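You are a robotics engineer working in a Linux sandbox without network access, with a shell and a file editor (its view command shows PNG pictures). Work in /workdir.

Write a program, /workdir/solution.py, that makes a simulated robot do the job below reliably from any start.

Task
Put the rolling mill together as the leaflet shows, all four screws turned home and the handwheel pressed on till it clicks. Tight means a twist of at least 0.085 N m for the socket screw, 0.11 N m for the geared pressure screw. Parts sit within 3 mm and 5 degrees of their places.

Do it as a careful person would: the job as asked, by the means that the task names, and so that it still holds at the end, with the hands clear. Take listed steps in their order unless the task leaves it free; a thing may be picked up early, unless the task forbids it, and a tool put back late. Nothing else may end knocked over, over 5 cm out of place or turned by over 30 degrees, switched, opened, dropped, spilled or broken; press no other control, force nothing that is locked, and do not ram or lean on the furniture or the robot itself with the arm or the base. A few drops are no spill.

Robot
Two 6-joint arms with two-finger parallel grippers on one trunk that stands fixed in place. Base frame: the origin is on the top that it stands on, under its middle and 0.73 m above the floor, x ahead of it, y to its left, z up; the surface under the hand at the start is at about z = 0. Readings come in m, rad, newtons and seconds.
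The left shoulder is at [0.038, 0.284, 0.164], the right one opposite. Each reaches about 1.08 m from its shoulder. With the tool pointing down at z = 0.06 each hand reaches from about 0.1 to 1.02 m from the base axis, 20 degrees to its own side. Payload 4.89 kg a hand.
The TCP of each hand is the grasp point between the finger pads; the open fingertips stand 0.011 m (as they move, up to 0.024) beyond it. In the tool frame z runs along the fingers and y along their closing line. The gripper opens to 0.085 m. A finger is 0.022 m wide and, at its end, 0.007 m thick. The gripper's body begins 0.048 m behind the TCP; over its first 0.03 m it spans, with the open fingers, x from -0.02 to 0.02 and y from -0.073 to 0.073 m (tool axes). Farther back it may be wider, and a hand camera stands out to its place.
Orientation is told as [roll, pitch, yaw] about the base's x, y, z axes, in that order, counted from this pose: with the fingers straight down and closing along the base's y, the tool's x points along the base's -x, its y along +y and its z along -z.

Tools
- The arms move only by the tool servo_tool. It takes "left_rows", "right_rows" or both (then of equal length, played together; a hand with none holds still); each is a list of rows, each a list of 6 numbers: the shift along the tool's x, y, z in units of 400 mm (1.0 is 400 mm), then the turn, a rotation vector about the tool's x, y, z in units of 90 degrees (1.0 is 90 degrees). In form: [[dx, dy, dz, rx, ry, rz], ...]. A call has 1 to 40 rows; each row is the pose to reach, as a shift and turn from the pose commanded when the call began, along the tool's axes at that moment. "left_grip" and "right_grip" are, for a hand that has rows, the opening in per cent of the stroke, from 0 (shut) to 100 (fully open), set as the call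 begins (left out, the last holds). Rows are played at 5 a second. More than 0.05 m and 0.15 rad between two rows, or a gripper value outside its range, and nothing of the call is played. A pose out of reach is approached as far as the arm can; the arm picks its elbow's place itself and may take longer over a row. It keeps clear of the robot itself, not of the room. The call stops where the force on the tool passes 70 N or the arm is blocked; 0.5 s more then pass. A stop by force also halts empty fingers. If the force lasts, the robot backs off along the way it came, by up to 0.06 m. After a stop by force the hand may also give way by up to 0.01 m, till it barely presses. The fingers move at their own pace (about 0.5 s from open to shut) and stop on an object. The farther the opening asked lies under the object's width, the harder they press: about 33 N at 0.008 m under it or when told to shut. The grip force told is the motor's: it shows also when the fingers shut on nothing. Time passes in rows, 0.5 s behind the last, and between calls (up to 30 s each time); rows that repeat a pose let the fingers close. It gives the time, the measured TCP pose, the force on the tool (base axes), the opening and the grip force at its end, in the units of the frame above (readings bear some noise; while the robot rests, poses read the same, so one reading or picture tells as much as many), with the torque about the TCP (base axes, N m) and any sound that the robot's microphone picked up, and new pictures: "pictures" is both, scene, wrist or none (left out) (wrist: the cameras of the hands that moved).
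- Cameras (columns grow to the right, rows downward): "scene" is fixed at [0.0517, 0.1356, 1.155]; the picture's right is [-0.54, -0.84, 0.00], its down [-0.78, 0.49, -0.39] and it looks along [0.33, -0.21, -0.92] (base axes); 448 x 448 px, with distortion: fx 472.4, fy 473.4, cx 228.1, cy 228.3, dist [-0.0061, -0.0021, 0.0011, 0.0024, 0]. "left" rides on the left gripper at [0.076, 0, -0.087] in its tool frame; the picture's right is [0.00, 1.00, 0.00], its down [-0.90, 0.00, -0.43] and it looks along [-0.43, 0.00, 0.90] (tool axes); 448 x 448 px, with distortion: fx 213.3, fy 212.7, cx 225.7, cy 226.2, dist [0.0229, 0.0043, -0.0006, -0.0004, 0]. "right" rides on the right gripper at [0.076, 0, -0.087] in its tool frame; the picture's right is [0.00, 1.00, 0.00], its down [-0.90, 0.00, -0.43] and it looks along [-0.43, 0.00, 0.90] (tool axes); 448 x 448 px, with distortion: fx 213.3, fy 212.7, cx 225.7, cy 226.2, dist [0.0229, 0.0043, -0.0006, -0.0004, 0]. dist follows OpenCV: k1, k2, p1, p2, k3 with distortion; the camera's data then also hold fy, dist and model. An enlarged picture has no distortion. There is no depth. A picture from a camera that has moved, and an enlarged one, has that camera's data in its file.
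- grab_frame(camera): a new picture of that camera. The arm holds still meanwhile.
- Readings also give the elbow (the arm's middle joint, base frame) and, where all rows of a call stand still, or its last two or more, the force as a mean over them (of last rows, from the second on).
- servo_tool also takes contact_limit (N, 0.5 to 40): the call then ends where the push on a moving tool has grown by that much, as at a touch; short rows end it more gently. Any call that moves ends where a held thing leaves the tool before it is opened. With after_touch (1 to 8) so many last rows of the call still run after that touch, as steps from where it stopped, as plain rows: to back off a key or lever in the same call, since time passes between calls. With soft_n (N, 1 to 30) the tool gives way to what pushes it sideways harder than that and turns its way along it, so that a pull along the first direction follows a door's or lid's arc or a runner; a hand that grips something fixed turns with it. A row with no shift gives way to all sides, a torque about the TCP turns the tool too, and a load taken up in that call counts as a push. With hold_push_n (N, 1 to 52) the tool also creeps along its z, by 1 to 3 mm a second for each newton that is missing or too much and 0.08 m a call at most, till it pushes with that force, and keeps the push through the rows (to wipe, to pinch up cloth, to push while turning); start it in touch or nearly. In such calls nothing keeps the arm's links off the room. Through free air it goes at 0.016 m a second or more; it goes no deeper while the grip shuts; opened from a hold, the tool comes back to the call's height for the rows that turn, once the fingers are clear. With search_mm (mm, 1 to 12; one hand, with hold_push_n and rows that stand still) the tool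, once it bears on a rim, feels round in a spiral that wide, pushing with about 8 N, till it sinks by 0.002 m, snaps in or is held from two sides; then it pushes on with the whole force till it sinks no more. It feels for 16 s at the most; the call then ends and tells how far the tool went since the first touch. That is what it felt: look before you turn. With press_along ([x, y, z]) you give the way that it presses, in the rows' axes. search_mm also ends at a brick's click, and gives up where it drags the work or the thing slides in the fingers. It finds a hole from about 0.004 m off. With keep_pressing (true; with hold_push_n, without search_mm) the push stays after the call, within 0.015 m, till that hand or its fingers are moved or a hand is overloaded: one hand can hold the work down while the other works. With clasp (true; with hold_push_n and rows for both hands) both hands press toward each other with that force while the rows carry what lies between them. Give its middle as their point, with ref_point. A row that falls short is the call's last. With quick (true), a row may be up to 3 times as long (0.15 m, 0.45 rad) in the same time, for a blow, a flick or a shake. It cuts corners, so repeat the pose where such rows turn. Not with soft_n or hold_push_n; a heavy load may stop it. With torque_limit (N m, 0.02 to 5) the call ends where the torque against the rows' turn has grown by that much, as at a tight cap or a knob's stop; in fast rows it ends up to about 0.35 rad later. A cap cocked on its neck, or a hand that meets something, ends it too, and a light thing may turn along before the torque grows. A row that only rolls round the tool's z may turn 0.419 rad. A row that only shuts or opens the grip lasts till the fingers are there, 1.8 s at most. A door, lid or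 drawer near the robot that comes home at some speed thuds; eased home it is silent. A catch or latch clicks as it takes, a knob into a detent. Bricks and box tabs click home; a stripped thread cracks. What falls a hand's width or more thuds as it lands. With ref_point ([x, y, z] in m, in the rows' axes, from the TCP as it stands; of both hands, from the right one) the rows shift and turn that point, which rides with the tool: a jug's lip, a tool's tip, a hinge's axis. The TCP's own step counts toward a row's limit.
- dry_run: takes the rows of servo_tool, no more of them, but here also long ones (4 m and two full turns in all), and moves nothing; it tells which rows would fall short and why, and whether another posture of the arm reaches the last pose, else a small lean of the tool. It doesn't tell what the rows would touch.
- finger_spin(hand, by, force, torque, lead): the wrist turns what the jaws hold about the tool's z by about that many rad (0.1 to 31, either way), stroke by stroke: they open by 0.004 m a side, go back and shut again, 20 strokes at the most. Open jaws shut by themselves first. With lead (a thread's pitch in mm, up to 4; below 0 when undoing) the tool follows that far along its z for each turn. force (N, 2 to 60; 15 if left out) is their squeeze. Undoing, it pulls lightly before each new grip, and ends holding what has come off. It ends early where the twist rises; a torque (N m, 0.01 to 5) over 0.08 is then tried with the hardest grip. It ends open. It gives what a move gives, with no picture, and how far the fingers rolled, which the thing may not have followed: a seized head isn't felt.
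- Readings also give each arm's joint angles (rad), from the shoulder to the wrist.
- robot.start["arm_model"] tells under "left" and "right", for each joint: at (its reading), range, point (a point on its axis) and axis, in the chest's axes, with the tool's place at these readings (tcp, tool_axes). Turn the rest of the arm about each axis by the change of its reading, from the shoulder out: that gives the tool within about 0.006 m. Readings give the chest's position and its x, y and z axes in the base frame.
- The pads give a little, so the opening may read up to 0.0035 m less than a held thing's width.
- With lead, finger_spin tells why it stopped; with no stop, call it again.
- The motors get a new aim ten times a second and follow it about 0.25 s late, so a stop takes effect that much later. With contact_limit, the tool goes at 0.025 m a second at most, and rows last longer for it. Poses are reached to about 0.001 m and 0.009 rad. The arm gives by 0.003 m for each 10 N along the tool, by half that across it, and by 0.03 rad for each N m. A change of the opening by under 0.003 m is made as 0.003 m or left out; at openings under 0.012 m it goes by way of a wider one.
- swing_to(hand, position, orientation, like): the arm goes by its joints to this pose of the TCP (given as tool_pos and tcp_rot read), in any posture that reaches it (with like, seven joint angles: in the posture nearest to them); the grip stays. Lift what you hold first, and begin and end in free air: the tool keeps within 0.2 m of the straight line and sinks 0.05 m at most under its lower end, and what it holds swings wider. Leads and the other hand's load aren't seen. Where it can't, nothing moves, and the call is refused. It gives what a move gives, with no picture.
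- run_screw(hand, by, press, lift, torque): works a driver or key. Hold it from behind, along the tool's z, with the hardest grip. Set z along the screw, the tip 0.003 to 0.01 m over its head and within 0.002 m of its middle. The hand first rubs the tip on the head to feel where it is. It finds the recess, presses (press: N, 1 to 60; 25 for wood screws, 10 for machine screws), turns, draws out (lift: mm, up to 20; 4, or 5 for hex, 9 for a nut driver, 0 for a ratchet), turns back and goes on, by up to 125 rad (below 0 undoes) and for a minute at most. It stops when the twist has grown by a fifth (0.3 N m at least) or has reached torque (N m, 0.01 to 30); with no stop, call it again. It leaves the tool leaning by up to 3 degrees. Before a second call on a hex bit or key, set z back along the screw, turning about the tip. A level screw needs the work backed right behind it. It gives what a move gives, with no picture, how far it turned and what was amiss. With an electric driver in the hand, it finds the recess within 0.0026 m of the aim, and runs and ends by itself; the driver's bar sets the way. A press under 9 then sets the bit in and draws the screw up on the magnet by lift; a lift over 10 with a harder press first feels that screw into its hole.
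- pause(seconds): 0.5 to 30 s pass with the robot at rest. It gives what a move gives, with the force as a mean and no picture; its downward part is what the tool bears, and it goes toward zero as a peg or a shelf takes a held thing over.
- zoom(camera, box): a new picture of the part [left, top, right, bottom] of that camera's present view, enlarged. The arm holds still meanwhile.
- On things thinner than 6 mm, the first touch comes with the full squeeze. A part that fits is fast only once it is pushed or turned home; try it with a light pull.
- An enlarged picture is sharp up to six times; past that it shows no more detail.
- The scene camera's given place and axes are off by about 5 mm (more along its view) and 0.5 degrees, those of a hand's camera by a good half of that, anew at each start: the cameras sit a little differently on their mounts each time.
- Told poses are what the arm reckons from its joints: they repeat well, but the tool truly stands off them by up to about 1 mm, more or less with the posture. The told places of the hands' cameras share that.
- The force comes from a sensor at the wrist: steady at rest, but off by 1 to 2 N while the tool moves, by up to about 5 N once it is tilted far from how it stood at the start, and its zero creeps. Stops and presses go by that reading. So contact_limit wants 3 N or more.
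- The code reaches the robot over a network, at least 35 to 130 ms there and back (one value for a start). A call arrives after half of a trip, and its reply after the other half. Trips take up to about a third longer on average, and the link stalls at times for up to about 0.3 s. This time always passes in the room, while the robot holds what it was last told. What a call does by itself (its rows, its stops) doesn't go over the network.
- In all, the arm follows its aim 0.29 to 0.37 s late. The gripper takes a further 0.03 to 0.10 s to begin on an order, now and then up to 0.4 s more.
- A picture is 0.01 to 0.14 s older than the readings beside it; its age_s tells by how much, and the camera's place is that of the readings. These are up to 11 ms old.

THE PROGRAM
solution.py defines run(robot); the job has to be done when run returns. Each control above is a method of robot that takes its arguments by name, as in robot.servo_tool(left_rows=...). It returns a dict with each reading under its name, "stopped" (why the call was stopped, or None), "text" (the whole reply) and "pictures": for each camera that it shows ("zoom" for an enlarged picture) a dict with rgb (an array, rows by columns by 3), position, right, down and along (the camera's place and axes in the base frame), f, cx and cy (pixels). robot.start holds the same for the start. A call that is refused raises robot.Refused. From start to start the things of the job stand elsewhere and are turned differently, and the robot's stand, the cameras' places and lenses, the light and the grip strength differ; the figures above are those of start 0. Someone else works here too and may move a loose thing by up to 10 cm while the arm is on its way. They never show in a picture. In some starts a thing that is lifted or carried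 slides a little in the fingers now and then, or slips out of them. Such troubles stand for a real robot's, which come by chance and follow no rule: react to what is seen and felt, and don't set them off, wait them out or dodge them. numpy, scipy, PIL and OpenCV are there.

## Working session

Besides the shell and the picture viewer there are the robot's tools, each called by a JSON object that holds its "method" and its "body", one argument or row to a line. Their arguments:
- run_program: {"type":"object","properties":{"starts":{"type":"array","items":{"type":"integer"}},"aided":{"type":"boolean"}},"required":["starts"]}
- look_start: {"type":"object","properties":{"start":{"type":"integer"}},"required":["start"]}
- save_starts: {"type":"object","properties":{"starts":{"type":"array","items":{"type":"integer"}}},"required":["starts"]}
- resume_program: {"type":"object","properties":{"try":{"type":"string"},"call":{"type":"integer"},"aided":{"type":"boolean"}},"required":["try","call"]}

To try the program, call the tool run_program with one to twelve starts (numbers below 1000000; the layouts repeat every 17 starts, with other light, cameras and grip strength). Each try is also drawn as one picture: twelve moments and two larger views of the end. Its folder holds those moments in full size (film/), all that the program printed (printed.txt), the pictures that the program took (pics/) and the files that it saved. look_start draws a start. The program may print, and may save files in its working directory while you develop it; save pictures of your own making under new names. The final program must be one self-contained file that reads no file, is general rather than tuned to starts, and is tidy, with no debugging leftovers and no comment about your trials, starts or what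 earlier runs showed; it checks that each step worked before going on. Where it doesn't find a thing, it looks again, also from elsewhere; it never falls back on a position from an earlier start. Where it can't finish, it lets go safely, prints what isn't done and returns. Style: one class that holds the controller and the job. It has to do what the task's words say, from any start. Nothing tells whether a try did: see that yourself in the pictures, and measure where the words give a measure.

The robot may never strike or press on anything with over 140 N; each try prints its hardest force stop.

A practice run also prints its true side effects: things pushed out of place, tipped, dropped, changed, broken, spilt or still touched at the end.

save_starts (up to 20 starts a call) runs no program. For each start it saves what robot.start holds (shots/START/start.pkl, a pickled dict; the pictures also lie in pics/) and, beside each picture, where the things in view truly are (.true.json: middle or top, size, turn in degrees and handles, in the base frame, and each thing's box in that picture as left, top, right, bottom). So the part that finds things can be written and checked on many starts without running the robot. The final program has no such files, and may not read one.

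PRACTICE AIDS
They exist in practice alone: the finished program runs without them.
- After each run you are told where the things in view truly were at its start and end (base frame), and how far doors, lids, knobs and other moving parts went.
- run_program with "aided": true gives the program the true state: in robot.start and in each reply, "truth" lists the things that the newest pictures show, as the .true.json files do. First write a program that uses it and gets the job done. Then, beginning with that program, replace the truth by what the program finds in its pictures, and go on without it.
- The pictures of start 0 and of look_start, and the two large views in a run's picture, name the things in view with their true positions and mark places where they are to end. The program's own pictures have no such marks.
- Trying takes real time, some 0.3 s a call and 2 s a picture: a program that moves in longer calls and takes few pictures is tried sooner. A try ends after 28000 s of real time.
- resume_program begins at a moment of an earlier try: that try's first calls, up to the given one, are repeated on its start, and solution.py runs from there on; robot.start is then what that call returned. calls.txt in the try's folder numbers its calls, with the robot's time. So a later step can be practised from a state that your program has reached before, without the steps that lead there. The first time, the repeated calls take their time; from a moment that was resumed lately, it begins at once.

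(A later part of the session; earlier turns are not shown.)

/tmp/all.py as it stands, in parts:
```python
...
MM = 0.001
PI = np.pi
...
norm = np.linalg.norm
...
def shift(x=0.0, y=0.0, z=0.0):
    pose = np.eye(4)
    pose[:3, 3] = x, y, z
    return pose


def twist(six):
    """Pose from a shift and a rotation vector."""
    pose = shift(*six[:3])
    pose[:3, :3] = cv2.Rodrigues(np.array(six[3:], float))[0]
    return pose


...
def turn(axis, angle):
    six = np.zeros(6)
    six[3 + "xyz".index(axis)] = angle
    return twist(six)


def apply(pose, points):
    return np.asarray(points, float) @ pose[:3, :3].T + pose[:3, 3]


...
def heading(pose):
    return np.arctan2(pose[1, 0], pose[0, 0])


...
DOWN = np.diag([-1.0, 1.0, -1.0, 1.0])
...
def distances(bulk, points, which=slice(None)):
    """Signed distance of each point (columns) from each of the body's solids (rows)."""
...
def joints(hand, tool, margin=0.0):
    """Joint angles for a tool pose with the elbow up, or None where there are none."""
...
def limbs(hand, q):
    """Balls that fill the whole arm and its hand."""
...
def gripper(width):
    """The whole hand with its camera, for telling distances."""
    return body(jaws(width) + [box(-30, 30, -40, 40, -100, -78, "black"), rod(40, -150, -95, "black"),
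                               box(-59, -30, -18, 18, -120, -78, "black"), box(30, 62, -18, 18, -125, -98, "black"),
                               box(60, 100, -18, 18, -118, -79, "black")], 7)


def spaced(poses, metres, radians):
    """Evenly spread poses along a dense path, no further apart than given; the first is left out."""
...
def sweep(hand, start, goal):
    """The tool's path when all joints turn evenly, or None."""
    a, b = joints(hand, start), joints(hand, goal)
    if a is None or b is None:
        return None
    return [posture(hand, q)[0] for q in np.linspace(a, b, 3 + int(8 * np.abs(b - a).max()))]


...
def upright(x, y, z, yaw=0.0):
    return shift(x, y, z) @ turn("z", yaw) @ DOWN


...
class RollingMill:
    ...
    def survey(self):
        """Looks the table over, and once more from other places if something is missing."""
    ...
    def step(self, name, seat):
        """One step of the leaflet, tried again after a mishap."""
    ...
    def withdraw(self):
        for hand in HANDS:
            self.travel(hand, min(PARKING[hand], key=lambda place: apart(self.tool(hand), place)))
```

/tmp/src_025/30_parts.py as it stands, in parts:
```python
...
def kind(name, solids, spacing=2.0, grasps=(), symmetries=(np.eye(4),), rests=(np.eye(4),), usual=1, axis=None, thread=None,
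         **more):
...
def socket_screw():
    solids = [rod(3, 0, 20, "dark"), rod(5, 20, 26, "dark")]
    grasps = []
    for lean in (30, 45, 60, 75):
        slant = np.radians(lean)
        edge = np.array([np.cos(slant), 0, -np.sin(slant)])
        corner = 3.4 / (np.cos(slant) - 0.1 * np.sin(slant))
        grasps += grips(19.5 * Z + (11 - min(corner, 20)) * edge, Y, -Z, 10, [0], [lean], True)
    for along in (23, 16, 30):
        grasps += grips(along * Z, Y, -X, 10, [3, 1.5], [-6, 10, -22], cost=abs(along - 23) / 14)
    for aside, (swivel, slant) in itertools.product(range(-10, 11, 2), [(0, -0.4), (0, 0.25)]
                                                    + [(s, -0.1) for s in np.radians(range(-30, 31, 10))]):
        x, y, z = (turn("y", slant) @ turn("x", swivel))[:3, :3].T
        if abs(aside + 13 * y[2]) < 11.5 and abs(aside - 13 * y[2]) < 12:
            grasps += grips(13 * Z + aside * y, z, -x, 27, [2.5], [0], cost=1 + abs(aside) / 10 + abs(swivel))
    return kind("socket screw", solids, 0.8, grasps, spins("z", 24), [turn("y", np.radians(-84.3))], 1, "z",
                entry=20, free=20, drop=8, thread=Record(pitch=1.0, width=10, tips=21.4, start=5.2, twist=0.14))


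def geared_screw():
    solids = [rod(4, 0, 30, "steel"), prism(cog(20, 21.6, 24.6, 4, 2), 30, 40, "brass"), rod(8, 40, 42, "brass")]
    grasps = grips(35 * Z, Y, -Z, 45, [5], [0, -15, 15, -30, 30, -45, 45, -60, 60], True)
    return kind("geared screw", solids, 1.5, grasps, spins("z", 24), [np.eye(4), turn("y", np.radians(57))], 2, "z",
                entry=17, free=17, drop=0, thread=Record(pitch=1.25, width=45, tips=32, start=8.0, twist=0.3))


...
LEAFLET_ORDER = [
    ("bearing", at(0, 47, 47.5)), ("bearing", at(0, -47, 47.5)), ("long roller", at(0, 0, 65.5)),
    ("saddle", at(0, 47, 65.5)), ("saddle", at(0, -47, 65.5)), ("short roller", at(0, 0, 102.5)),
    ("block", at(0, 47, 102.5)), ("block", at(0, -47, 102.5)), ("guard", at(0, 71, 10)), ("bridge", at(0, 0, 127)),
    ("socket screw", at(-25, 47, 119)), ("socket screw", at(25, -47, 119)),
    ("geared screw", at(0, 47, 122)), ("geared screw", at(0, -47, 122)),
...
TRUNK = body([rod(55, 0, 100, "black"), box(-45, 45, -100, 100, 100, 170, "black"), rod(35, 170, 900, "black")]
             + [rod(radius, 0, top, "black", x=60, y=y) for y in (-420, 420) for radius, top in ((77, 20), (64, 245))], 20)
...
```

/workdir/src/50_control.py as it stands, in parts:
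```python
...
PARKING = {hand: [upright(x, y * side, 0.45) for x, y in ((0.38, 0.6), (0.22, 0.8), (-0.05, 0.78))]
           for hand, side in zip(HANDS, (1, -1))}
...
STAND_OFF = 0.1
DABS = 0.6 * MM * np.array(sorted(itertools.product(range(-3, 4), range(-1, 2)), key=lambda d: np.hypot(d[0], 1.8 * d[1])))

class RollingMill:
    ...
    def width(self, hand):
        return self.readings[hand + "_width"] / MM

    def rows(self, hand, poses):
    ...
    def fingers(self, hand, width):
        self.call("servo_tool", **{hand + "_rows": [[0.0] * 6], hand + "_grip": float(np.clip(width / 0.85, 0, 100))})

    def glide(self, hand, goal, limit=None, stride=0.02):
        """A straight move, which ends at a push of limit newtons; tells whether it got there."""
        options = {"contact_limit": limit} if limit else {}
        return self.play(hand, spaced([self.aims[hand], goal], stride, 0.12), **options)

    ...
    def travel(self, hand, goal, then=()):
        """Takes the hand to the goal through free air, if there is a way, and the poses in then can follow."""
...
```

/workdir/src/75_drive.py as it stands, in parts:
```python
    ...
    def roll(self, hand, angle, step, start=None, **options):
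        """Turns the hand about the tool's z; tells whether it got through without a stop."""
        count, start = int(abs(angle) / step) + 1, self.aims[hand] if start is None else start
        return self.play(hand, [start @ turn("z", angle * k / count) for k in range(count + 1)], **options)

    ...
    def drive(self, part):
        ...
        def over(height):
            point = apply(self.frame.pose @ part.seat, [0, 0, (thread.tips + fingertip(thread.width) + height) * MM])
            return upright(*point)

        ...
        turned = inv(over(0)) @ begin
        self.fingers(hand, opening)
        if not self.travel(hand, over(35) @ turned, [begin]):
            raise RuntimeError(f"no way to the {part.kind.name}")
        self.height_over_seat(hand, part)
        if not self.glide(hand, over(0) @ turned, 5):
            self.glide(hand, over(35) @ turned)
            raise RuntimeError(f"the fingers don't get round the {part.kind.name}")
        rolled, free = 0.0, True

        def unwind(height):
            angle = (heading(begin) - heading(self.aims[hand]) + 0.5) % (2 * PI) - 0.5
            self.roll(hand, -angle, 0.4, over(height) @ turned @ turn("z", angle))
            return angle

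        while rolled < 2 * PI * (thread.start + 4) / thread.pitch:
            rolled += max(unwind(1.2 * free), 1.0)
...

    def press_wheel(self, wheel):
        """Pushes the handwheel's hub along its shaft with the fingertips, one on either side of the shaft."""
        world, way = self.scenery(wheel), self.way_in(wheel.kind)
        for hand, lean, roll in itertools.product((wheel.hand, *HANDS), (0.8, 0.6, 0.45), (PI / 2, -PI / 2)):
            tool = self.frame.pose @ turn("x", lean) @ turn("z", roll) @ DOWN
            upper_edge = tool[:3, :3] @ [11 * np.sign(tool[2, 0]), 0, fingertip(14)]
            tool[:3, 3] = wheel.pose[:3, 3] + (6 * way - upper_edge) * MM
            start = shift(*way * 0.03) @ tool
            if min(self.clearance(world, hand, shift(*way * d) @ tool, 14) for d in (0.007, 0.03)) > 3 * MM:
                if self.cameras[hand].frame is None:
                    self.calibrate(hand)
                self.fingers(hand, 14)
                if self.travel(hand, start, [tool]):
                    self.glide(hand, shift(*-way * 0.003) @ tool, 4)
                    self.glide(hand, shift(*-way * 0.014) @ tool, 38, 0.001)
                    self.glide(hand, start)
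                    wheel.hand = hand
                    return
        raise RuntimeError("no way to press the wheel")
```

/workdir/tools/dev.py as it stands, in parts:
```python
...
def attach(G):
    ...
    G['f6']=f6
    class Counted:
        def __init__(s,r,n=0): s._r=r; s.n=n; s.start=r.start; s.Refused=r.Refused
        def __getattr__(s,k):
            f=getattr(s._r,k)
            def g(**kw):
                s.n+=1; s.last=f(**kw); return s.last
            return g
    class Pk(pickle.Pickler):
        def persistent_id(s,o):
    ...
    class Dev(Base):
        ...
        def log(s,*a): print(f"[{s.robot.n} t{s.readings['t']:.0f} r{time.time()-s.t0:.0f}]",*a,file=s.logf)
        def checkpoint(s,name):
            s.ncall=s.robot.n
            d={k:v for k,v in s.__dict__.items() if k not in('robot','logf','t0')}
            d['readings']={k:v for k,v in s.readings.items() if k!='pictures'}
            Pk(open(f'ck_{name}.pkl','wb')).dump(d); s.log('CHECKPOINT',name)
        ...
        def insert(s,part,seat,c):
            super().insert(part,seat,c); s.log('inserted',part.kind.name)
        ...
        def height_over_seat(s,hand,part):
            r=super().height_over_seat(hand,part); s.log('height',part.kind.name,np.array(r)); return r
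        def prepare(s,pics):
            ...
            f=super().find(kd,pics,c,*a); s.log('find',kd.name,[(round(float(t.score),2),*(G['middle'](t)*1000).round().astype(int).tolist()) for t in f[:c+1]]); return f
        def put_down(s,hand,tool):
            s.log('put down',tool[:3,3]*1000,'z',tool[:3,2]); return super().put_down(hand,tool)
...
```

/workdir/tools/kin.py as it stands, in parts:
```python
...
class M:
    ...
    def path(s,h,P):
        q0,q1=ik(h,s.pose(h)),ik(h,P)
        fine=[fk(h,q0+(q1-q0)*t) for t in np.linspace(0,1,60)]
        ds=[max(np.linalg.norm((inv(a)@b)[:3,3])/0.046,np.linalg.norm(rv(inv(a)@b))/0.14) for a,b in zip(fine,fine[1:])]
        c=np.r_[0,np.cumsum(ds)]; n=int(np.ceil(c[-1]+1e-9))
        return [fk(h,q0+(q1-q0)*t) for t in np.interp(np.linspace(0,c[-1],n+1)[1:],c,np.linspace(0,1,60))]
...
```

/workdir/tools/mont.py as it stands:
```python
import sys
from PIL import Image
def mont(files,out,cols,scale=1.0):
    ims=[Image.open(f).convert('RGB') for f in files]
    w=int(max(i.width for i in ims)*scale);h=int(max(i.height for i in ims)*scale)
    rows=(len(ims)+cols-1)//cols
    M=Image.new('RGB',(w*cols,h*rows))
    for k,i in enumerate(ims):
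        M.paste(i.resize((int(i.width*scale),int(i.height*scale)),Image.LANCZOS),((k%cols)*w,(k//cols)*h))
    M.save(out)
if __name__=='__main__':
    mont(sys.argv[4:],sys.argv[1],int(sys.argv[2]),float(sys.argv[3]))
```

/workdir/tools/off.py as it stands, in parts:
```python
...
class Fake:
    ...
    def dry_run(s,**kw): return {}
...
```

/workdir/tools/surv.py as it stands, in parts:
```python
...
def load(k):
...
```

View /workdir/runs/029_start25/film.png

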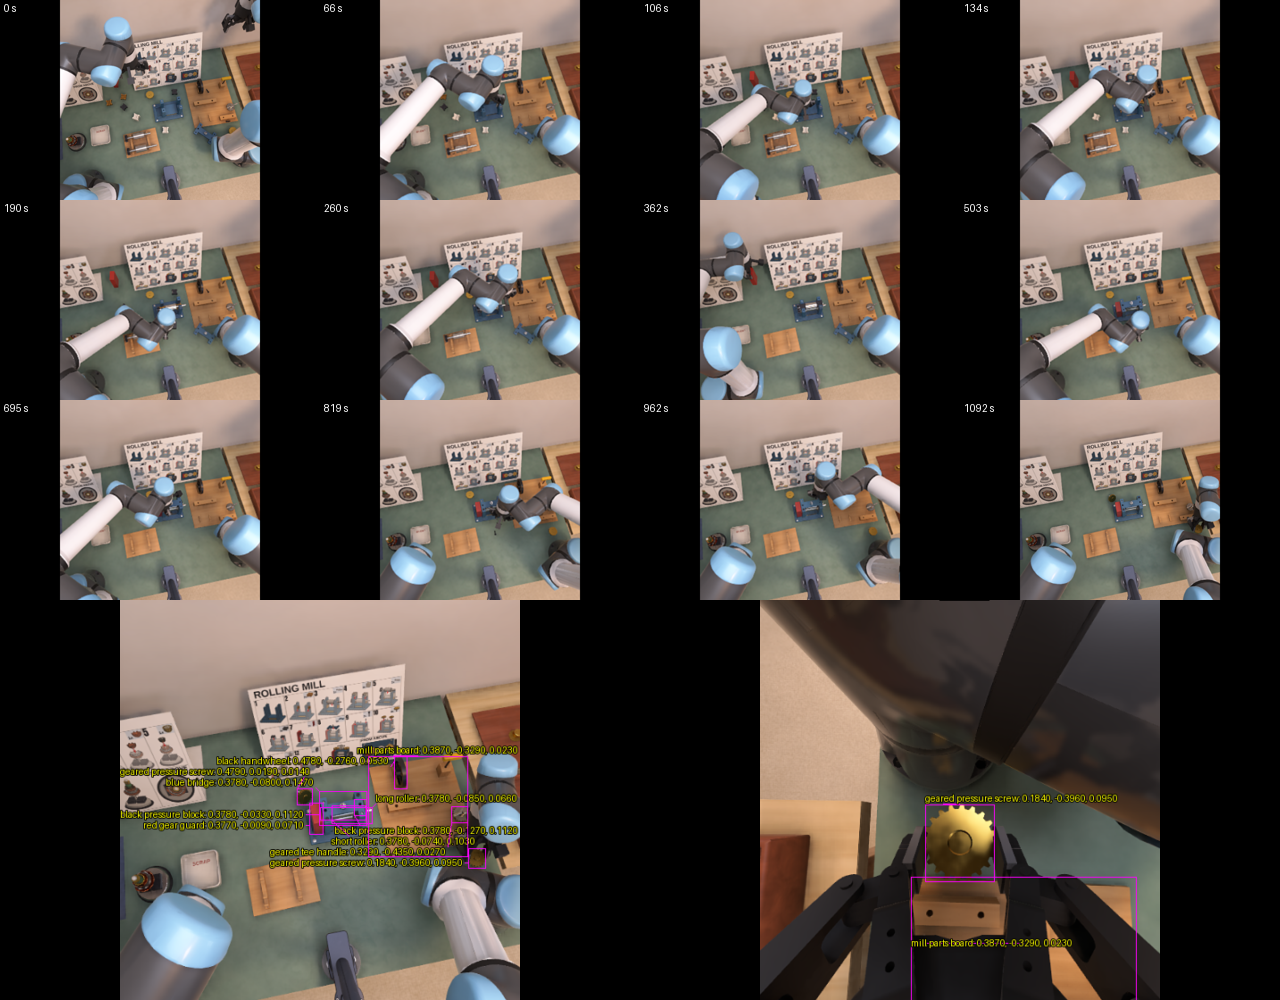

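```bash
cd /workdir
python - <<'EOF'
p='src/75_drive.py'; s=open(p).read()
i=s.index("        rolled, free = 0.0, True"); j=s.index("    def press_wheel")
s=s[:i]+'''        rolled, angle, binds, tight = 0.0, 0.0, False, False
        while not tight and rolled < 2 * PI * (thread.start + 5) / thread.pitch:
            self.roll(hand, -angle, 0.4, over(0 if binds else 1.2) @ turned @ turn("z", angle))
            slack = self.readings[hand + "_torque"][2]
            self.fingers(hand, 0)
            if abs(self.width(hand) - thread.width) > 3:
                rolled = np.inf
            elif binds:
                tight, binds = self.tighten(hand, slack + thread.twist), False
            else:
                binds = not self.roll(hand, span, 0.4, over(0) @ turned, torque_limit=0.1) \\
                    or self.readings[hand + "_torque"][2] > slack + 0.06
            angle = (heading(begin) - heading(self.aims[hand]) + 0.5) % (2 * PI) - 0.5
            rolled += max(angle, 1.0)
            self.fingers(hand, opening)
        self.glide(hand, shift(z=0.045) @ self.aims[hand])
        return tight

    def tighten(self, hand, twist_needed):
        """Turns a screw that has begun to bind slowly on; tells whether it then held against the twist twice running."""
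        held = 0
        for _ in range(5):
            stopped = not self.roll(hand, 0.24, 0.05, torque_limit=0.35)
            held = held + 1 if stopped or self.readings[hand + "_torque"][2] > twist_needed else 0
            if held == 2:
                return True
        return False

'''+s[j:]
open(p,'w').write(s)
p='src/30_parts.py'; s=open(p).read()
s=s.replace("start=5.2, twist=0.14","start=5.2, twist=0.095").replace("start=8.0, twist=0.3","start=8.0, twist=0.16")
open(p,'w').write(s)
p='src/50_control.py'; s=open(p).read()
s=s.replace("DABS = 0.6 * MM * np.array(sorted(itertools.product(range(-3, 4), range(-1, 2)), key=lambda d: np.hypot(d[0], 1.8 * d[1])))",
"DABS = 1.4 * MM * np.array(sorted(itertools.product(range(-2, 3), range(-1, 2)), key=lambda d: np.hypot(d[0], 1.8 * d[1])))[:11]")
open(p,'w').write(s)
p='tools/dev.py'; s=open(p).read()
s=s.replace("                s.n+=1; s.last=f(**kw); return s.last","""                s.n+=1; s.last=f(**kw)
                if s.last.get('truth'): s.truth=s.last['truth']
                return s.last""").replace("    class Counted:\n","    class Counted:\n        truth=None\n")
s=s.replace("        def put_down(s,hand,tool):","""        def true_near(s,thing):
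            c=G['middle'](thing); L=[(np.linalg.norm(np.array(t.get('middle',t.get('centre',[9,9,9])))-c),t) for t in s.robot.truth or [] if thing.kind.name.split()[-1] in t['name']]
            if not L: return ''
            d,t=min(L,key=lambda x:x[0]); return 'true off %s'%((np.array(t.get('middle',t.get('centre')))-c)*1000)
        def dump(s,tag,part,pics):
            name=lambda k: k.name if k.name!='clutter' else tuple(2000*k.bulk.halves[0,:2])
            pickle.dump(dict(pics=[{k:v for k,v in vars(p).items() if k in('rgb','told','pose','f','centre','covers','free','hand','own')}|dict(covers=[]) for p in pics],
                part=[t is part for t in s.things].index(True),things=[(name(t.kind),t.pose,t.state) for t in s.things],table=s.table,shade=getattr(s,'shade',None),
                frames={h:c.frame for h,c in s.cameras.items()},truth=s.robot.truth),open(f'{tag}_{s.robot.n:04d}.pkl','wb'))
        def examine(s,hand,part,pics):
            s.dump('ex',part,pics); r=super().examine(hand,part,pics); s.log('examined',part.kind.name,r,G['middle'](part)*1000,s.true_near(part)); return r
        def put_down(s,hand,tool):""")
s=s.replace("s.log('height',part.kind.name,np.array(r)); return r","s.log('height',part.kind.name,np.array(r),s.true_near(part)); return r")
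open(p,'w').write(s)
EOF
grep -n "centre\|middle" tools/surv.py | head -5; python - <<'EOF'
import json; print(json.load(open('/workdir/shots/0/pics/000_scene.true.json'))[:1] if isinstance(json.load(open('/workdir/shots/0/pics/000_scene.true.json')),list) else str(json.load(open('/workdir/shots/0/pics/000_scene.true.json')))[:500])
EOF
cat > foot/mix.py <<'EOF'


def run(robot):
    import sys, traceback, json, os, pickle
    sys.path.insert(0, '/workdir/tools')
    import dev
    m = dev.attach(globals())(robot)
    n = int(os.getcwd().split('start')[-1])
    try:
        if n == 17:
            rng = np.random.default_rng(1); out = []
            m.travel('left', PARKING['left'][0]); m.travel('right', upright(0.45, -0.35, 0.35))
            while len(out) < 900:
                if rng.random() < 0.7: p = rng.uniform([0.08, -0.7, 0.03], [0.4, -0.15, 0.33])
                else: p = rng.uniform([0.08, -0.2, 0.03], [0.3, 0.25, 0.33])
                a = rng.uniform(0, 2 * PI)
                T = shift(*p) @ turn('z', a) @ turn('y', rng.uniform(0, 1.2)) @ turn('z', rng.uniform(0, 2 * PI)) @ DOWN
                q = joints('right', T, 0.04)
                if q is None or apply(T, gripper(60).points)[:, 2].min() < 0: continue
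                b = limbs('right', q)
                own = (cdist(b.centres[:15], b.centres[32:]) - 0.105).min()
                trunk = min(distances(TRUNK, b.spine).min() - 0.047, distances(TRUNK, apply(T, gripper(60).points)).min())
                if not -0.03 < min(own, trunk) < 0.05: continue
                poses = spaced([m.aims['right']] + sweep('right', m.aims['right'], T), 0.06, 0.25)[:40]
                r = m.robot.dry_run(**m.rows('right', poses))
                out.append((poses, r.get('right hand would fall short')))
            pickle.dump(out, open('dry.pkl', 'wb')); print('dry', sum(bool(o[1]) for o in out)); return
        m.survey()
        for k in ([0, 1, 2, 15] if n % 2 else [9, 12, 14, 13]):
            m.log('STEP', k, LEAFLET_ORDER[k][0])
            m.step(*LEAFLET_ORDER[k]); m.next = k + 1; m.checkpoint(str(k + 1))
        m.withdraw(); m.log('DONE'); print('done', getattr(m, 'troubles', 0))
    except Exception as e:
        traceback.print_exc(file=m.logf); print('failed', str(e)[:80])
EOF
bash tools/mock2.sh 2 6; ./build.sh foot/mix.py
```

```text
10:            for t in truth or []: T[(t['name'],tuple(t['centre']))]=t
{'time_s': 0.0, 'things': [{'name': 'bronze bearing', 'centre': [0.157, -0.01, 0.009], 'size': [0.031, 0.034, 0.018], 'yaw': -71.0, 'tilt': 0, 'foot_top_z': [0.0, 0.018], 'box': [246, 342, 265, 362]}, {'name': 'bronze bearing', 'centre': [0.642, 0.243, 0.009], 'size': [0.031, 0.034, 0.018], 'yaw': 86.0, 'tilt': 0, 'foot_top_z': [0.0, 0.018], 'box': [64, 233, 78, 251]}, {'name': 'white nylon saddle', 'centre': [0.504, 0.103, 0.019], 'size': [0.031, 0.034, 0.037], 'yaw': -78.0, 'tilt': 0, 'foot_to
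2 67s t705 bea:l bea:l lon:l sad:l sad:l*l sho:l blo:l blo:l gua:l bri:l soc:l soc:l*l gea:l gea:l tee:r whe:r
6 54s t786 bea:l bea:l*l*l*<the fingers find no hold on the bearing>[440, -42, 15] lon:l sad:l sad:r sho:l blo:l<no way to the seat of the block>[207, -297, 49] blo:r*r gua:r bri:r*r soc:r*l soc:r*r*r*<the fingers find no hold on the socket screw>[240, -382, 2] gea:r gea:r tee:r whe:r
```

{"method": "run_program", "body": {
  "starts": [17,19,21,24],
  "aided": true
}}

```text
start 17: the program ran to its end; ended at 78 s after 904 calls; force stops 0; side effects: none; picture: runs/030_start17/film.png
truly, at the start (base frame, m): bronze bearing middle [0.157, -0.01, 0.009], turned -71.0 degrees; bronze bearing middle [0.642, 0.243, 0.009], turned 86.0 degrees; white nylon saddle middle [0.504, 0.103, 0.019], turned -78.0 degrees; white nylon saddle middle [0.551, 0.254, 0.019], turned 110.0 degrees; black pressure block middle [0.248, 0.007, 0.009], turned 166.0 degrees; black pressure block middle [0.476, -0.03, 0.009], turned -135.0 degrees; long roller middle [0.278, 0.149, 0.031], turned -177.0 degrees; short roller middle [0.349, 0.164, 0.031], turned -177.0 degrees; red gear guard middle [0.456, 0.237, 0.059], turned 13.0 degrees; blue bridge middle [0.197, -0.094, 0.02], turned 166.0 degrees; geared tee handle middle [0.397, -0.439, 0.027], turned -169.0 degrees; socket screw middle [0.389, -0.324, 0.01], turned -174.0 degrees; socket screw middle [0.224, -0.173, 0.004], turned -175.0 degrees; geared pressure screw middle [0.31, -0.074, 0.021], turned -76.0 degrees; geared pressure screw middle [0.491, -0.154, 0.021], turned 51.0 degrees; black handwheel middle [0.462, -0.292, 0.053], turned 1.0 degrees
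truly, at the end (base frame, m): bronze bearing middle [0.157, -0.01, 0.009], turned -71.0 degrees; bronze bearing middle [0.642, 0.243, 0.009], turned 86.0 degrees; white nylon saddle middle [0.504, 0.103, 0.019], turned -78.0 degrees; white nylon saddle middle [0.551, 0.254, 0.019], turned 110.0 degrees; black pressure block middle [0.248, 0.007, 0.009], turned 166.0 degrees; black pressure block middle [0.476, -0.03, 0.009], turned -135.0 degrees; long roller middle [0.278, 0.149, 0.031], turned -177.0 degrees; short roller middle [0.349, 0.164, 0.031], turned -177.0 degrees; red gear guard middle [0.456, 0.237, 0.059], turned 13.0 degrees; blue bridge middle [0.197, -0.094, 0.02], turned 166.0 degrees; geared tee handle middle [0.397, -0.439, 0.027], turned -169.0 degrees; socket screw middle [0.389, -0.324, 0.01], turned -174.0 degrees; socket screw middle [0.224, -0.173, 0.004], turned -175.0 degrees; geared pressure screw middle [0.31, -0.074, 0.021], turned -76.0 degrees; geared pressure screw middle [0.491, -0.154, 0.021], turned 51.0 degrees; black handwheel middle [0.462, -0.292, 0.053], turned 1.0 degrees
dry 287

start 19: the program ran to its end; ended at 467 s after 368 calls; force stops 0; side effects: none; picture: runs/030_start19/film.png
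truly, at the start (base frame, m): bronze bearing middle [0.35, 0.136, 0.009], turned 71.0 degrees; bronze bearing middle [0.52, 0.185, 0.009], turned -20.0 degrees; white nylon saddle middle [0.649, 0.26, 0.019], turned -137.0 degrees; white nylon saddle middle [0.507, -0.083, 0.019], turned -18.0 degrees; black pressure block middle [0.419, 0.144, 0.009], turned -98.0 degrees; black pressure block middle [0.511, 0.053, 0.009], turned -84.0 degrees; long roller middle [0.193, 0.145, 0.031], turned -172.0 degrees; short roller middle [0.262, 0.166, 0.031], turned -172.0 degrees; red gear guard middle [0.393, 0.24, 0.059], turned -74.0 degrees; blue bridge middle [0.154, -0.246, 0.023], turned -118.0 degrees; geared tee handle middle [0.308, -0.433, 0.027], turned -171.0 degrees; socket screw middle [0.36, -0.286, 0.01], turned -45.0 degrees; socket screw middle [0.189, -0.112, 0.004], turned 171.0 degrees; geared pressure screw middle [0.269, -0.096, 0.021], turned 11.0 degrees; geared pressure screw middle [0.439, 0.039, 0.021], turned 103.0 degrees; black handwheel middle [0.435, -0.27, 0.053], turned -4.0 degrees
truly, at the end (base frame, m): bronze bearing middle [0.378, -0.033, 0.057], turned 90.0 degrees; bronze bearing middle [0.535, 0.201, 0.017], turned -102.0 degrees; white nylon saddle middle [0.649, 0.26, 0.019], turned -137.0 degrees; white nylon saddle middle [0.507, -0.083, 0.019], turned -18.0 degrees; black pressure block middle [0.419, 0.144, 0.009], turned -98.0 degrees; black pressure block middle [0.511, 0.053, 0.009], turned -84.0 degrees; long roller middle [0.193, 0.145, 0.031], turned -172.0 degrees; short roller middle [0.262, 0.166, 0.031], turned -172.0 degrees; red gear guard middle [0.393, 0.24, 0.059], turned -74.0 degrees; blue bridge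 middle [0.154, -0.246, 0.023], turned -118.0 degrees; geared tee handle middle [0.308, -0.433, 0.027], turned -171.0 degrees; socket screw middle [0.36, -0.286, 0.01], turned -45.0 degrees; socket screw middle [0.189, -0.112, 0.004], turned 171.0 degrees; geared pressure screw middle [0.269, -0.096, 0.021], turned 11.0 degrees; geared pressure screw middle [0.439, 0.039, 0.021], turned 103.0 degrees; black handwheel middle [0.435, -0.27, 0.053], turned -4.0 degrees
failed the bearing slipped out

start 21: the program ran to its end; ended at 283 s after 218 calls; force stops 0; side effects: none; picture: runs/030_start21/film.png
truly, at the start (base frame, m): bronze bearing middle [0.466, 0.149, 0.009], turned -58.0 degrees; bronze bearing middle [0.571, -0.056, 0.009], turned -153.0 degrees; white nylon saddle middle [0.073, -0.062, 0.019], turned -111.0 degrees; white nylon saddle middle [0.489, 0.027, 0.019], turned -42.0 degrees; black pressure block middle [0.644, -0.042, 0.009], turned 2.0 degrees; black pressure block middle [0.579, 0.023, 0.009], turned -91.0 degrees; long roller middle [0.306, -0.037, 0.031], turned -174.0 degrees; short roller middle [0.377, -0.019, 0.031], turned -174.0 degrees; red gear guard middle [0.487, -0.178, 0.059], turned 101.0 degrees; blue bridge middle [0.224, -0.237, 0.02], turned -17.0 degrees; geared tee handle middle [0.114, -0.542, 0.021], turned 180.0 degrees; socket screw middle [0.514, -0.408, 0.01], turned -73.0 degrees; socket screw middle [0.486, -0.402, 0.007], turned 67.0 degrees; geared pressure screw middle [0.235, -0.382, 0.021], turned -101.0 degrees; geared pressure screw middle [0.459, -0.556, 0.027], turned 108.0 degrees; black handwheel middle [0.481, -0.48, 0.053], turned 0.0 degrees
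truly, at the end (base frame, m): bronze bearing middle [0.378, -0.232, 0.057], turned -90.0 degrees; bronze bearing middle [0.378, -0.327, 0.057], turned -90.0 degrees; white nylon saddle middle [0.073, -0.062, 0.019], turned -111.0 degrees; white nylon saddle middle [0.489, 0.027, 0.019], turned -42.0 degrees; black pressure block middle [0.644, -0.042, 0.009], turned 2.0 degrees; black pressure block middle [0.579, 0.023, 0.009], turned -91.0 degrees; long roller middle [0.378, -0.284, 0.066], turned -180.0 degrees; short roller middle [0.377, -0.019, 0.031], turned -174.0 degrees; red gear guard middle [0.487, -0.178, 0.059], turned 101.0 degrees; blue bridge middle [0.224, -0.237, 0.02], turned -17.0 degrees; geared tee handle middle [0.114, -0.542, 0.021], turned 180.0 degrees; socket screw middle [0.514, -0.408, 0.01], turned -73.0 degrees; socket screw middle [0.486, -0.402, 0.007], turned 67.0 degrees; geared pressure screw middle [0.235, -0.382, 0.021], turned -101.0 degrees; geared pressure screw middle [0.459, -0.556, 0.027], turned 108.0 degrees; black handwheel middle [0.379, -0.354, 0.065], turned -180.0 degrees
done 0

start 24: the program ran to its end; ended at 526 s after 360 calls; force stops 0; side effects: mill adjuster0 is still touched; picture: runs/030_start24/film.png
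truly, at the start (base frame, m): bronze bearing middle [0.461, 0.126, 0.009], turned 15.0 degrees; bronze bearing middle [0.547, 0.246, 0.009], turned -6.0 degrees; white nylon saddle middle [0.431, 0.351, 0.019], turned -98.0 degrees; white nylon saddle middle [0.627, 0.116, 0.019], turned -63.0 degrees; black pressure block middle [0.098, 0.064, 0.009], turned -161.0 degrees; long roller middle [0.305, 0.147, 0.031], turned -168.0 degrees; short roller middle [0.374, 0.173, 0.031], turned -168.0 degrees; red gear guard middle [0.615, 0.253, 0.059], turned 61.0 degrees; blue bridge middle [0.474, -0.149, 0.029], turned 169.0 degrees; geared tee handle middle [0.392, -0.458, 0.027], turned 127.0 degrees; socket screw middle [0.181, -0.378, 0.004], turned -128.0 degrees; socket screw middle [0.473, -0.317, 0.01], turned -38.0 degrees; geared pressure screw middle [0.346, -0.282, 0.027], turned 143.0 degrees; black handwheel middle [0.481, -0.28, 0.053], turned 0.0 degrees; yellow hex key middle [0.479, -0.426, 0.064], turned -90.0 degrees; rolling mill leaflet middle [0.649, -0.167, 0.133], turned -91.0 degrees
truly, at the end (base frame, m): bronze bearing middle [0.461, 0.126, 0.009], turned 15.0 degrees; bronze bearing middle [0.547, 0.246, 0.009], turned -6.0 degrees; white nylon saddle middle [0.431, 0.351, 0.019], turned -98.0 degrees; white nylon saddle middle [0.627, 0.116, 0.019], turned -63.0 degrees; black pressure block middle [0.098, 0.064, 0.009], turned -161.0 degrees; long roller middle [0.305, 0.147, 0.031], turned -168.0 degrees; short roller middle [0.374, 0.173, 0.031], turned -168.0 degrees; red gear guard middle [0.615, 0.253, 0.059], turned 61.0 degrees; blue bridge middle [0.378, -0.08, 0.147], turned -90.0 degrees; socket screw middle [0.181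, -0.378, 0.004], turned -128.0 degrees; socket screw middle [0.473, -0.316, 0.01], turned 25.0 degrees; geared pressure screw middle [0.2, 0.021, 0.061], turned -101.0 degrees; black handwheel middle [0.481, -0.28, 0.053], turned 0.0 degrees; roller rest middle [0.34, 0.155, 0.016], turned -78.0 degrees; scrap tray middle [0.308, 0.342, 0.012], turned -90.0 degrees; mill parts board middle [0.39, -0.335, 0.023], turned -90.0 degrees
failed no way to the seat of the geared screw
```

```bash
cd /workdir; awk '/STEP 15/{p=1} p' runs/030_start21/log.txt | cut -c1-260 | grep -v "travel.*True"; echo; grep -e TROUBLE -e STEP -e examined -e find -e "put down" -e " grip " -e height runs/030_start19/log.txt | cut -c1-180 | tail -42
```

```text
[154 t189 r362] STEP 15 wheel
[176 t218 r405] calib right 6 [ 0.44 -0.27  5.16  0.15  0.04 -0.32] frame [ 378.27 -279.48    0.18    0.04   -0.1    -0.04] [0.59 0.65 0.58 0.63 0.66 0.6 ]
[177 t220 r407]  call servo_tool right {'right_grip': 37.64705882352941} w32.0 F [-0.5 -0.4  0.7] T [ 0.04 -0.12 -0.03] {}
[184 t230 r422]  match wheel 2 score 0.60 at [ 481.52 -487.56   53.07] moved [ 0.37 -0.84  1.49  0.13  0.45  0.13]
[184 t230 r422]  match wheel 2 score 0.59 at [ 481.47 -487.66   53.18] moved [-0.05 -0.1   0.    0.    0.   -0.07]
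[184 t230 r422]  match wheel 1 score 0.62 at [ 481.54 -487.71   53.18] moved [ 0.07 -0.05  0.    0.   -0.    0.17]
[184 t230 r422] examined wheel True [ 481.54 -487.71   53.18] true off [-0.54  7.71 -0.18]
[184 t230 r422] grip wheel right cost 0.48 open 32 tool z [ 0.  0. -1.] at [ 481.59 -483.71  109.15]
[185 t231 r424]  glide 39.0 None True err [ 0.99 -0.39 -0.25 -0.    0.17  0.23] F [0.1 0.1 0.2]
[186 t234 r428]  glide 56.3 6 True err [ 0.69  0.11  0.15 -0.    0.17  0.23] F [0.2 0.2 0.1]
[187 t235 r429]  glide 3.9 6 True err [-0.31 -0.59  0.25  0.    0.23 -0.29] F [ 0.  -0.1  0.1]
[188 t236 r431]  call servo_tool right {'right_grip': 0.0} w12.1 F [-0.1  0.1  0.3] T [-0.02 -0.02  0.01] {}
[189 t238 r434]  glide 40.3 None True err [-0.01 -0.09 -0.05  0.    0.23 -0.29] F [-0.1 -0.6 -1. ]
[193 t247 r453]  match wheel 1 score 0.54 at [ 378.82 -391.44   65.42] moved [ 0.5  -0.19 -0.05 -0.04 -0.05  0.01]
[194 t247 r454]  match frame 1 score 0.54 at [ 378.02 -264.13   67.89] moved [-0.13  0.39  0.2  -0.   -0.    0.04]
[195 t248 r456]  glide 7.1 None True err [ 0.04  0.32  0.07 -0.3   0.02  0.04] F [-0.2 -0.9 -0.7]
[196 t249 r458]  glide 5.8 6 True err [-0.36 -0.08  0.47  0.16  0.31  0.04] F [ 0.1 -0.3 -0.6]
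[197 t251 r461]  glide 7.4 4 True err [ 0.14  0.31 -0.23  0.16  0.31  0.04] F [ 0.2 -0.4 -0.7]
[198 t252 r464]  glide 13.3 8 True err [-0.17 -0.28  0.18  0.16  0.31  0.04] F [ 0.  -0.5 -0.5]
[199 t255 r470]  glide 5.0 5 True err [ 0.57 -0.6   0.05  0.    0.04  0.03] F [-1.  -0.7  0.1]
[199 t255 r470] inserted wheel
[200 t256 r472]  call servo_tool right {'right_grip': 24.23529411764706} w21.3 F [-0.2 -0.4  0.1] T [ 0.03 -0.04 -0.01] {}
[201 t258 r474]  glide 30.1 10 True err [ 0.38 -0.41  0.43  0.    0.03  0.02] F [ 0.1 -0.1 -0.6]
[202 t259 r475]  glide 40.3 None True err [ 0.42 -0.38  0.52  0.    0.02  0.02] F [-0.1  0.  -0.5]
[203 t259 r476]  match frame 1 score 0.39 at [ 378.16 -264.91   68.3 ] moved [ 0.   -0.39  0.61 -0.    0.   -0.  ]
[204 t259 r477]  match wheel 1 score 0.45 at [ 378.14 -365.52   66.16] moved [-0.01 -9.61 -0.08 -1.49 -0.    0.48]
[204 t259 r477] height wheel [9.61 0.45] true off [-0.15 -5.09 -1.24]
[205 t260 r478]  call servo_tool right {'right_grip': 16.47058823529412} w13.9 F [ 0.  -0.2 -0.4] T [0.01 0.   0.  ] {}
[210 t273 r493]  glide 33.0 4 True err [ 0.66  0.17 -0.83 -0.14  0.15  0.12] F [ 1.  -3.8 -1.8]
[211 t276 r500]  glide 12.1 38 False err [ 6.55 -0.74 -9.33 -0.23  1.41 -0.08] F [ -1.5 -33.3  -4.2]
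[212 t278 r502]  glide 32.8 None False err [-6.05  0.76  9.65 -0.15 -0.82  0.  ] F [ 0.6  0.6 -1.9]
[213 t278 r503]  match frame 1 score 0.42 at [ 378.12 -264.8    67.57] moved [-0.04 -0.28 -0.12 -0.    0.   -0.  ]
[214 t278 r504]  match wheel 1 score 0.52 at [ 378.29 -346.82   65.98] moved [ 0.18  8.97  0.46  0.09 -0.01 -0.1 ]
[214 t278 r504] height wheel [-8.97  0.52] true off [ 0.89  1.79 -0.51]
[214 t278 r504] CHECKPOINT 16
[218 t283 r508] DONE

[142 t150 r303] grip bearing left cost 3.31 open 38 tool z [-0.18 -0.85 -0.5 ] at [460.57 252.94  22.76]
[147 t159 r315] put down [526.58 199.18  40.55] z [ 0.5   0.   -0.87]
[161 t179 r351] examined bearing True [541.14 198.81  17.34] true off [-0.14  0.19 -0.34]
[161 t179 r352] grip bearing left cost 0.03 open 51 tool z [ 0.  0. -1.] at [541.14 198.81  36.18]
[166 t189 r365] put down [540.   199.18  36.15] z [ 0.  0. -1.]
[179 t204 r390] examined bearing True [539.81 198.76  17.34] true off [ 0.19  0.24 -0.34]
[179 t204 r391] grip bearing left cost 0.03 open 51 tool z [-0.  0. -1.] at [539.81 198.76  36.18]
[184 t214 r404] put down [540.   199.18  36.15] z [ 0.  0. -1.]
[190 t222 r419] TROUBLE the fingers find no hold on the bearing
[198 t230 r432] examined bearing True [540.03 198.62  17.34] true off [-0.03  0.38 -0.34]
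[198 t230 r432] grip bearing left cost 0.03 open 51 tool z [-0.  0. -1.] at [540.03 198.62  36.18]
[203 t240 r446] put down [540.   199.18  36.15] z [ 0.  0. -1.]
[216 t255 r470] examined bearing True [539.87 198.15  17.34] true off [-0.87  0.85 -0.34]
[216 t255 r471] grip bearing left cost 0.03 open 51 tool z [ 0.  0. -1.] at [539.87 198.15  36.18]
[221 t265 r483] put down [540.   199.18  36.15] z [ 0.  0. -1.]
[234 t280 r508] examined bearing True [539.6  198.59  17.34] true off [-0.6   0.41 -0.34]
[234 t280 r508] grip bearing left cost 0.03 open 51 tool z [-0.  0. -1.] at [539.6  198.59  36.18]
[239 t289 r520] put down [540.   199.18  36.15] z [ 0.  0. -1.]
[245 t297 r533] TROUBLE the fingers find no hold on the bearing
[253 t306 r545] examined bearing True [540.34 198.18  17.34] true off [-0.34  0.82 -0.34]
[253 t306 r546] grip bearing left cost 0.03 open 51 tool z [-0.  0. -1.] at [540.34 198.18  36.18]
[258 t316 r560] put down [540.   199.18  36.15] z [ 0.  0. -1.]
[271 t331 r583] examined bearing True [540.26 198.28  17.34] true off [-0.26  0.72 -0.34]
[271 t331 r584] grip bearing left cost 0.03 open 51 tool z [-0.  0. -1.] at [540.26 198.28  36.18]
[276 t341 r594] put down [540.   199.18  36.15] z [ 0.  0. -1.]
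[289 t356 r615] examined bearing True [539.83 198.73  17.34] true off [-0.83  0.27 -0.34]
[289 t356 r615] grip bearing left cost 0.03 open 51 tool z [ 0.  0. -1.] at [539.83 198.73  36.18]
[294 t365 r625] put down [540.   199.18  36.15] z [ 0.  0. -1.]
[300 t374 r638] TROUBLE the fingers find no hold on the bearing
[308 t382 r649] examined bearing True [539.64 198.31  17.34] true off [-0.64  0.69 -0.34]
[308 t382 r650] grip bearing left cost 0.03 open 51 tool z [-0.  0. -1.] at [539.64 198.31  36.18]
[313 t392 r662] put down [540.   199.18  36.15] z [ 0.  0. -1.]
[326 t407 r683] examined bearing True [539.45 198.69  17.34] true off [-0.45  0.31 -0.34]
[326 t407 r684] grip bearing left cost 0.03 open 51 tool z [ 0.  0. -1.] at [539.45 198.69  36.18]
[331 t417 r695] put down [540.   199.18  36.15] z [ 0.  0. -1.]
[344 t432 r715] examined bearing True [539.85 198.42  17.34] true off [ 0.15  0.58 -0.34]
[344 t432 r715] grip bearing left cost 0.03 open 51 tool z [ 0.  0. -1.] at [539.85 198.42  36.18]
[349 t441 r726] put down [540.   199.18  36.15] z [ 0.  0. -1.]
[355 t450 r737] TROUBLE the fingers find no hold on the bearing
[363 t458 r747] examined bearing True [539.82 198.74  17.34] true off [ 0.18  0.26 -0.34]
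[363 t458 r747] grip bearing left cost 0.03 open 51 tool z [ 0.  0. -1.] at [539.82 198.74  36.18]
[368 t467 r757] TROUBLE the bearing slipped out
```

```bash
cd /workdir && grep -e TROUBLE -e STEP -e examined -e "put down" -e " grip " -e height -e roll -e dry -e "travel.*False" -e "held thing" runs/030_start24/log.txt | grep -v "find" | cut -c1-190 | tail -62
```

```text
[118 t88 r303] STEP 9 bridge
[147 t158 r382] examined bridge True [ 473.6  -149.83   29.2 ] true off [ 0.4   0.83 -0.2 ]
[147 t158 r382] grip bridge left cost 0.09 open 52 tool z [-0.15  0.03 -0.99] at [ 474.33 -149.96   33.88]
[166 t184 r426] height bridge [1.21 0.66] true off [0.99 1.06 0.59]
[166 t184 r426] STEP 12 geared screw
[173 t198 r452] examined geared screw True [ 344.88 -282.9    26.83] true off [1.12 0.9  0.17]
[173 t198 r453] grip geared screw left cost 0.42 open 65 tool z [-0. -0. -1.] at [ 344.88 -282.9    56.83]
[193 t228 r501] height geared screw [7.51 0.75] true off [1.43 1.24 7.4 ]
[199 t236 r513] height geared screw [7.09 0.68] true off [0.84 1.41 7.55]
[203 t246 r533]  roll 5.00 {'torque_limit': 0.1} True went 5.00 F [2.6 2.4 0.5] Tz 0.010
[207 t256 r552]  roll 5.00 {'torque_limit': 0.1} True went 5.00 F [ 3.1  3.  -0.4] Tz 0.020
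[211 t266 r571]  roll 5.00 {'torque_limit': 0.1} True went 5.01 F [2.3 3.1 0.9] Tz 0.020
[215 t276 r586]  roll 5.00 {'torque_limit': 0.1} True went 5.00 F [2.8 1.8 0.2] Tz 0.010
[219 t286 r600]  roll 5.00 {'torque_limit': 0.1} True went 4.99 F [3.  2.  0.8] Tz 0.030
[223 t297 r616]  roll 5.00 {'torque_limit': 0.1} True went 5.00 F [2.2 1.7 0.1] Tz 0.010
[227 t307 r632]  roll 5.00 {'torque_limit': 0.1} True went 4.99 F [2.7 2.8 1. ] Tz 0.020
[231 t317 r648]  roll 5.00 {'torque_limit': 0.1} True went 4.98 F [-1.9  3.5  1.5] Tz 0.690
[235 t326 r661]  roll 0.24 {'torque_limit': 0.35} False went 0.01 F [0.2 1.1 0.9] Tz -0.140
[236 t327 r664]  roll 0.24 {'torque_limit': 0.35} False went 0.05 F [-0.6  1.   1.7] Tz -0.220
[240 t330 r670] height geared screw [-0.22  0.69] true off [ 0.46  1.48 -0.32]
[240 t330 r670] STEP 14 tee
[250 t347 r693] examined tee True [ 390.64 -458.53   26.83] true off [1.36 0.53 0.17]
[250 t347 r693] grip tee left cost 0.51 open 37 tool z [ 0.17 -0.19 -0.97] at [ 388.23 -455.89   49.18]
[270 t374 r732] height tee [2.42 0.5 ] true off [0.98 1.35 0.23]
[270 t374 r732] STEP 13 geared screw
[279 t388 r750] examined geared screw True [  78.47 -164.63   20.83] true off [1.53 0.63 0.17]
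[279 t388 r751] grip geared screw left cost 0.86 open 65 tool z [ 0.04  0.26 -0.97] at [  77.87 -168.73   50.28]
[284 t399 r762]  travel left [ 379.   -131.41  204.29] False err 
[284 t399 r762] TROUBLE no way to the seat of the geared screw
[285 t401 r767] put down [201.07  14.48  50.28] z [-0.07  0.25 -0.97]
[298 t424 r794] examined geared screw True [198.66  19.07  20.83] true off [1.34 0.93 0.17]
[298 t424 r794] grip geared screw left cost 0.45 open 65 tool z [-0. -0. -1.] at [198.66  19.07  50.83]
[303 t434 r807]  travel left [ 377.03 -128.    205.28] False err 
[303 t434 r807] TROUBLE no way to the seat of the geared screw
[304 t436 r812] put down [200.    18.48  50.83] z [ 0.  0. -1.]
[317 t455 r838] examined geared screw True [198.31  18.85  20.83] true off [1.69 1.15 0.17]
[317 t455 r839] grip geared screw left cost 0.45 open 65 tool z [-0. -0. -1.] at [198.31  18.85  50.83]
[322 t464 r851]  travel left [ 377.17 -128.24  205.48] False err 
[322 t464 r851] TROUBLE no way to the seat of the geared screw
[323 t467 r855] put down [200.    18.48  50.83] z [ 0.  0. -1.]
[336 t486 r881] examined geared screw True [199.72  18.5   20.83] true off [1.28 1.5  0.17]
[336 t486 r882] grip geared screw left cost 0.44 open 65 tool z [-0. -0. -1.] at [199.72  18.5   50.83]
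[341 t496 r892]  travel left [ 377.03 -128.    204.68] False err 
[341 t496 r892] TROUBLE no way to the seat of the geared screw
[342 t498 r895] put down [200.    18.48  50.83] z [ 0.  0. -1.]
[355 t516 r917] examined geared screw True [199.05  19.05  20.83] true off [0.95 0.95 0.17]
[355 t516 r917] grip geared screw left cost 0.44 open 65 tool z [-0. -0. -1.] at [199.05  19.05  50.83]
[360 t526 r927]  travel left [ 377.29 -128.46  204.99] False err 
[360 t526 r927] TROUBLE no way to the seat of the geared screw
```

```bash
cd /workdir && ls runs/030_start21/v | awk -F_ '$1>=184' | tr '\n' ' '; python tools/mont.py /tmp/m.jpg 3 1 $(ls runs/030_start21/v/0184* | head -2) runs/030_start21/v/0193* runs/030_start21/v/0204* runs/030_start21/v/0214* $(ls runs/030_start24/v/0270*)
```

```text
0184_024a.jpg 0184_024b.jpg 0184_025a.jpg 0184_025b.jpg 0184_026a.jpg 0193_027a.jpg 0194_028a.jpg 0203_029a.jpg 0204_030a.jpg 0213_031a.jpg 0214_032a.jpg 
```

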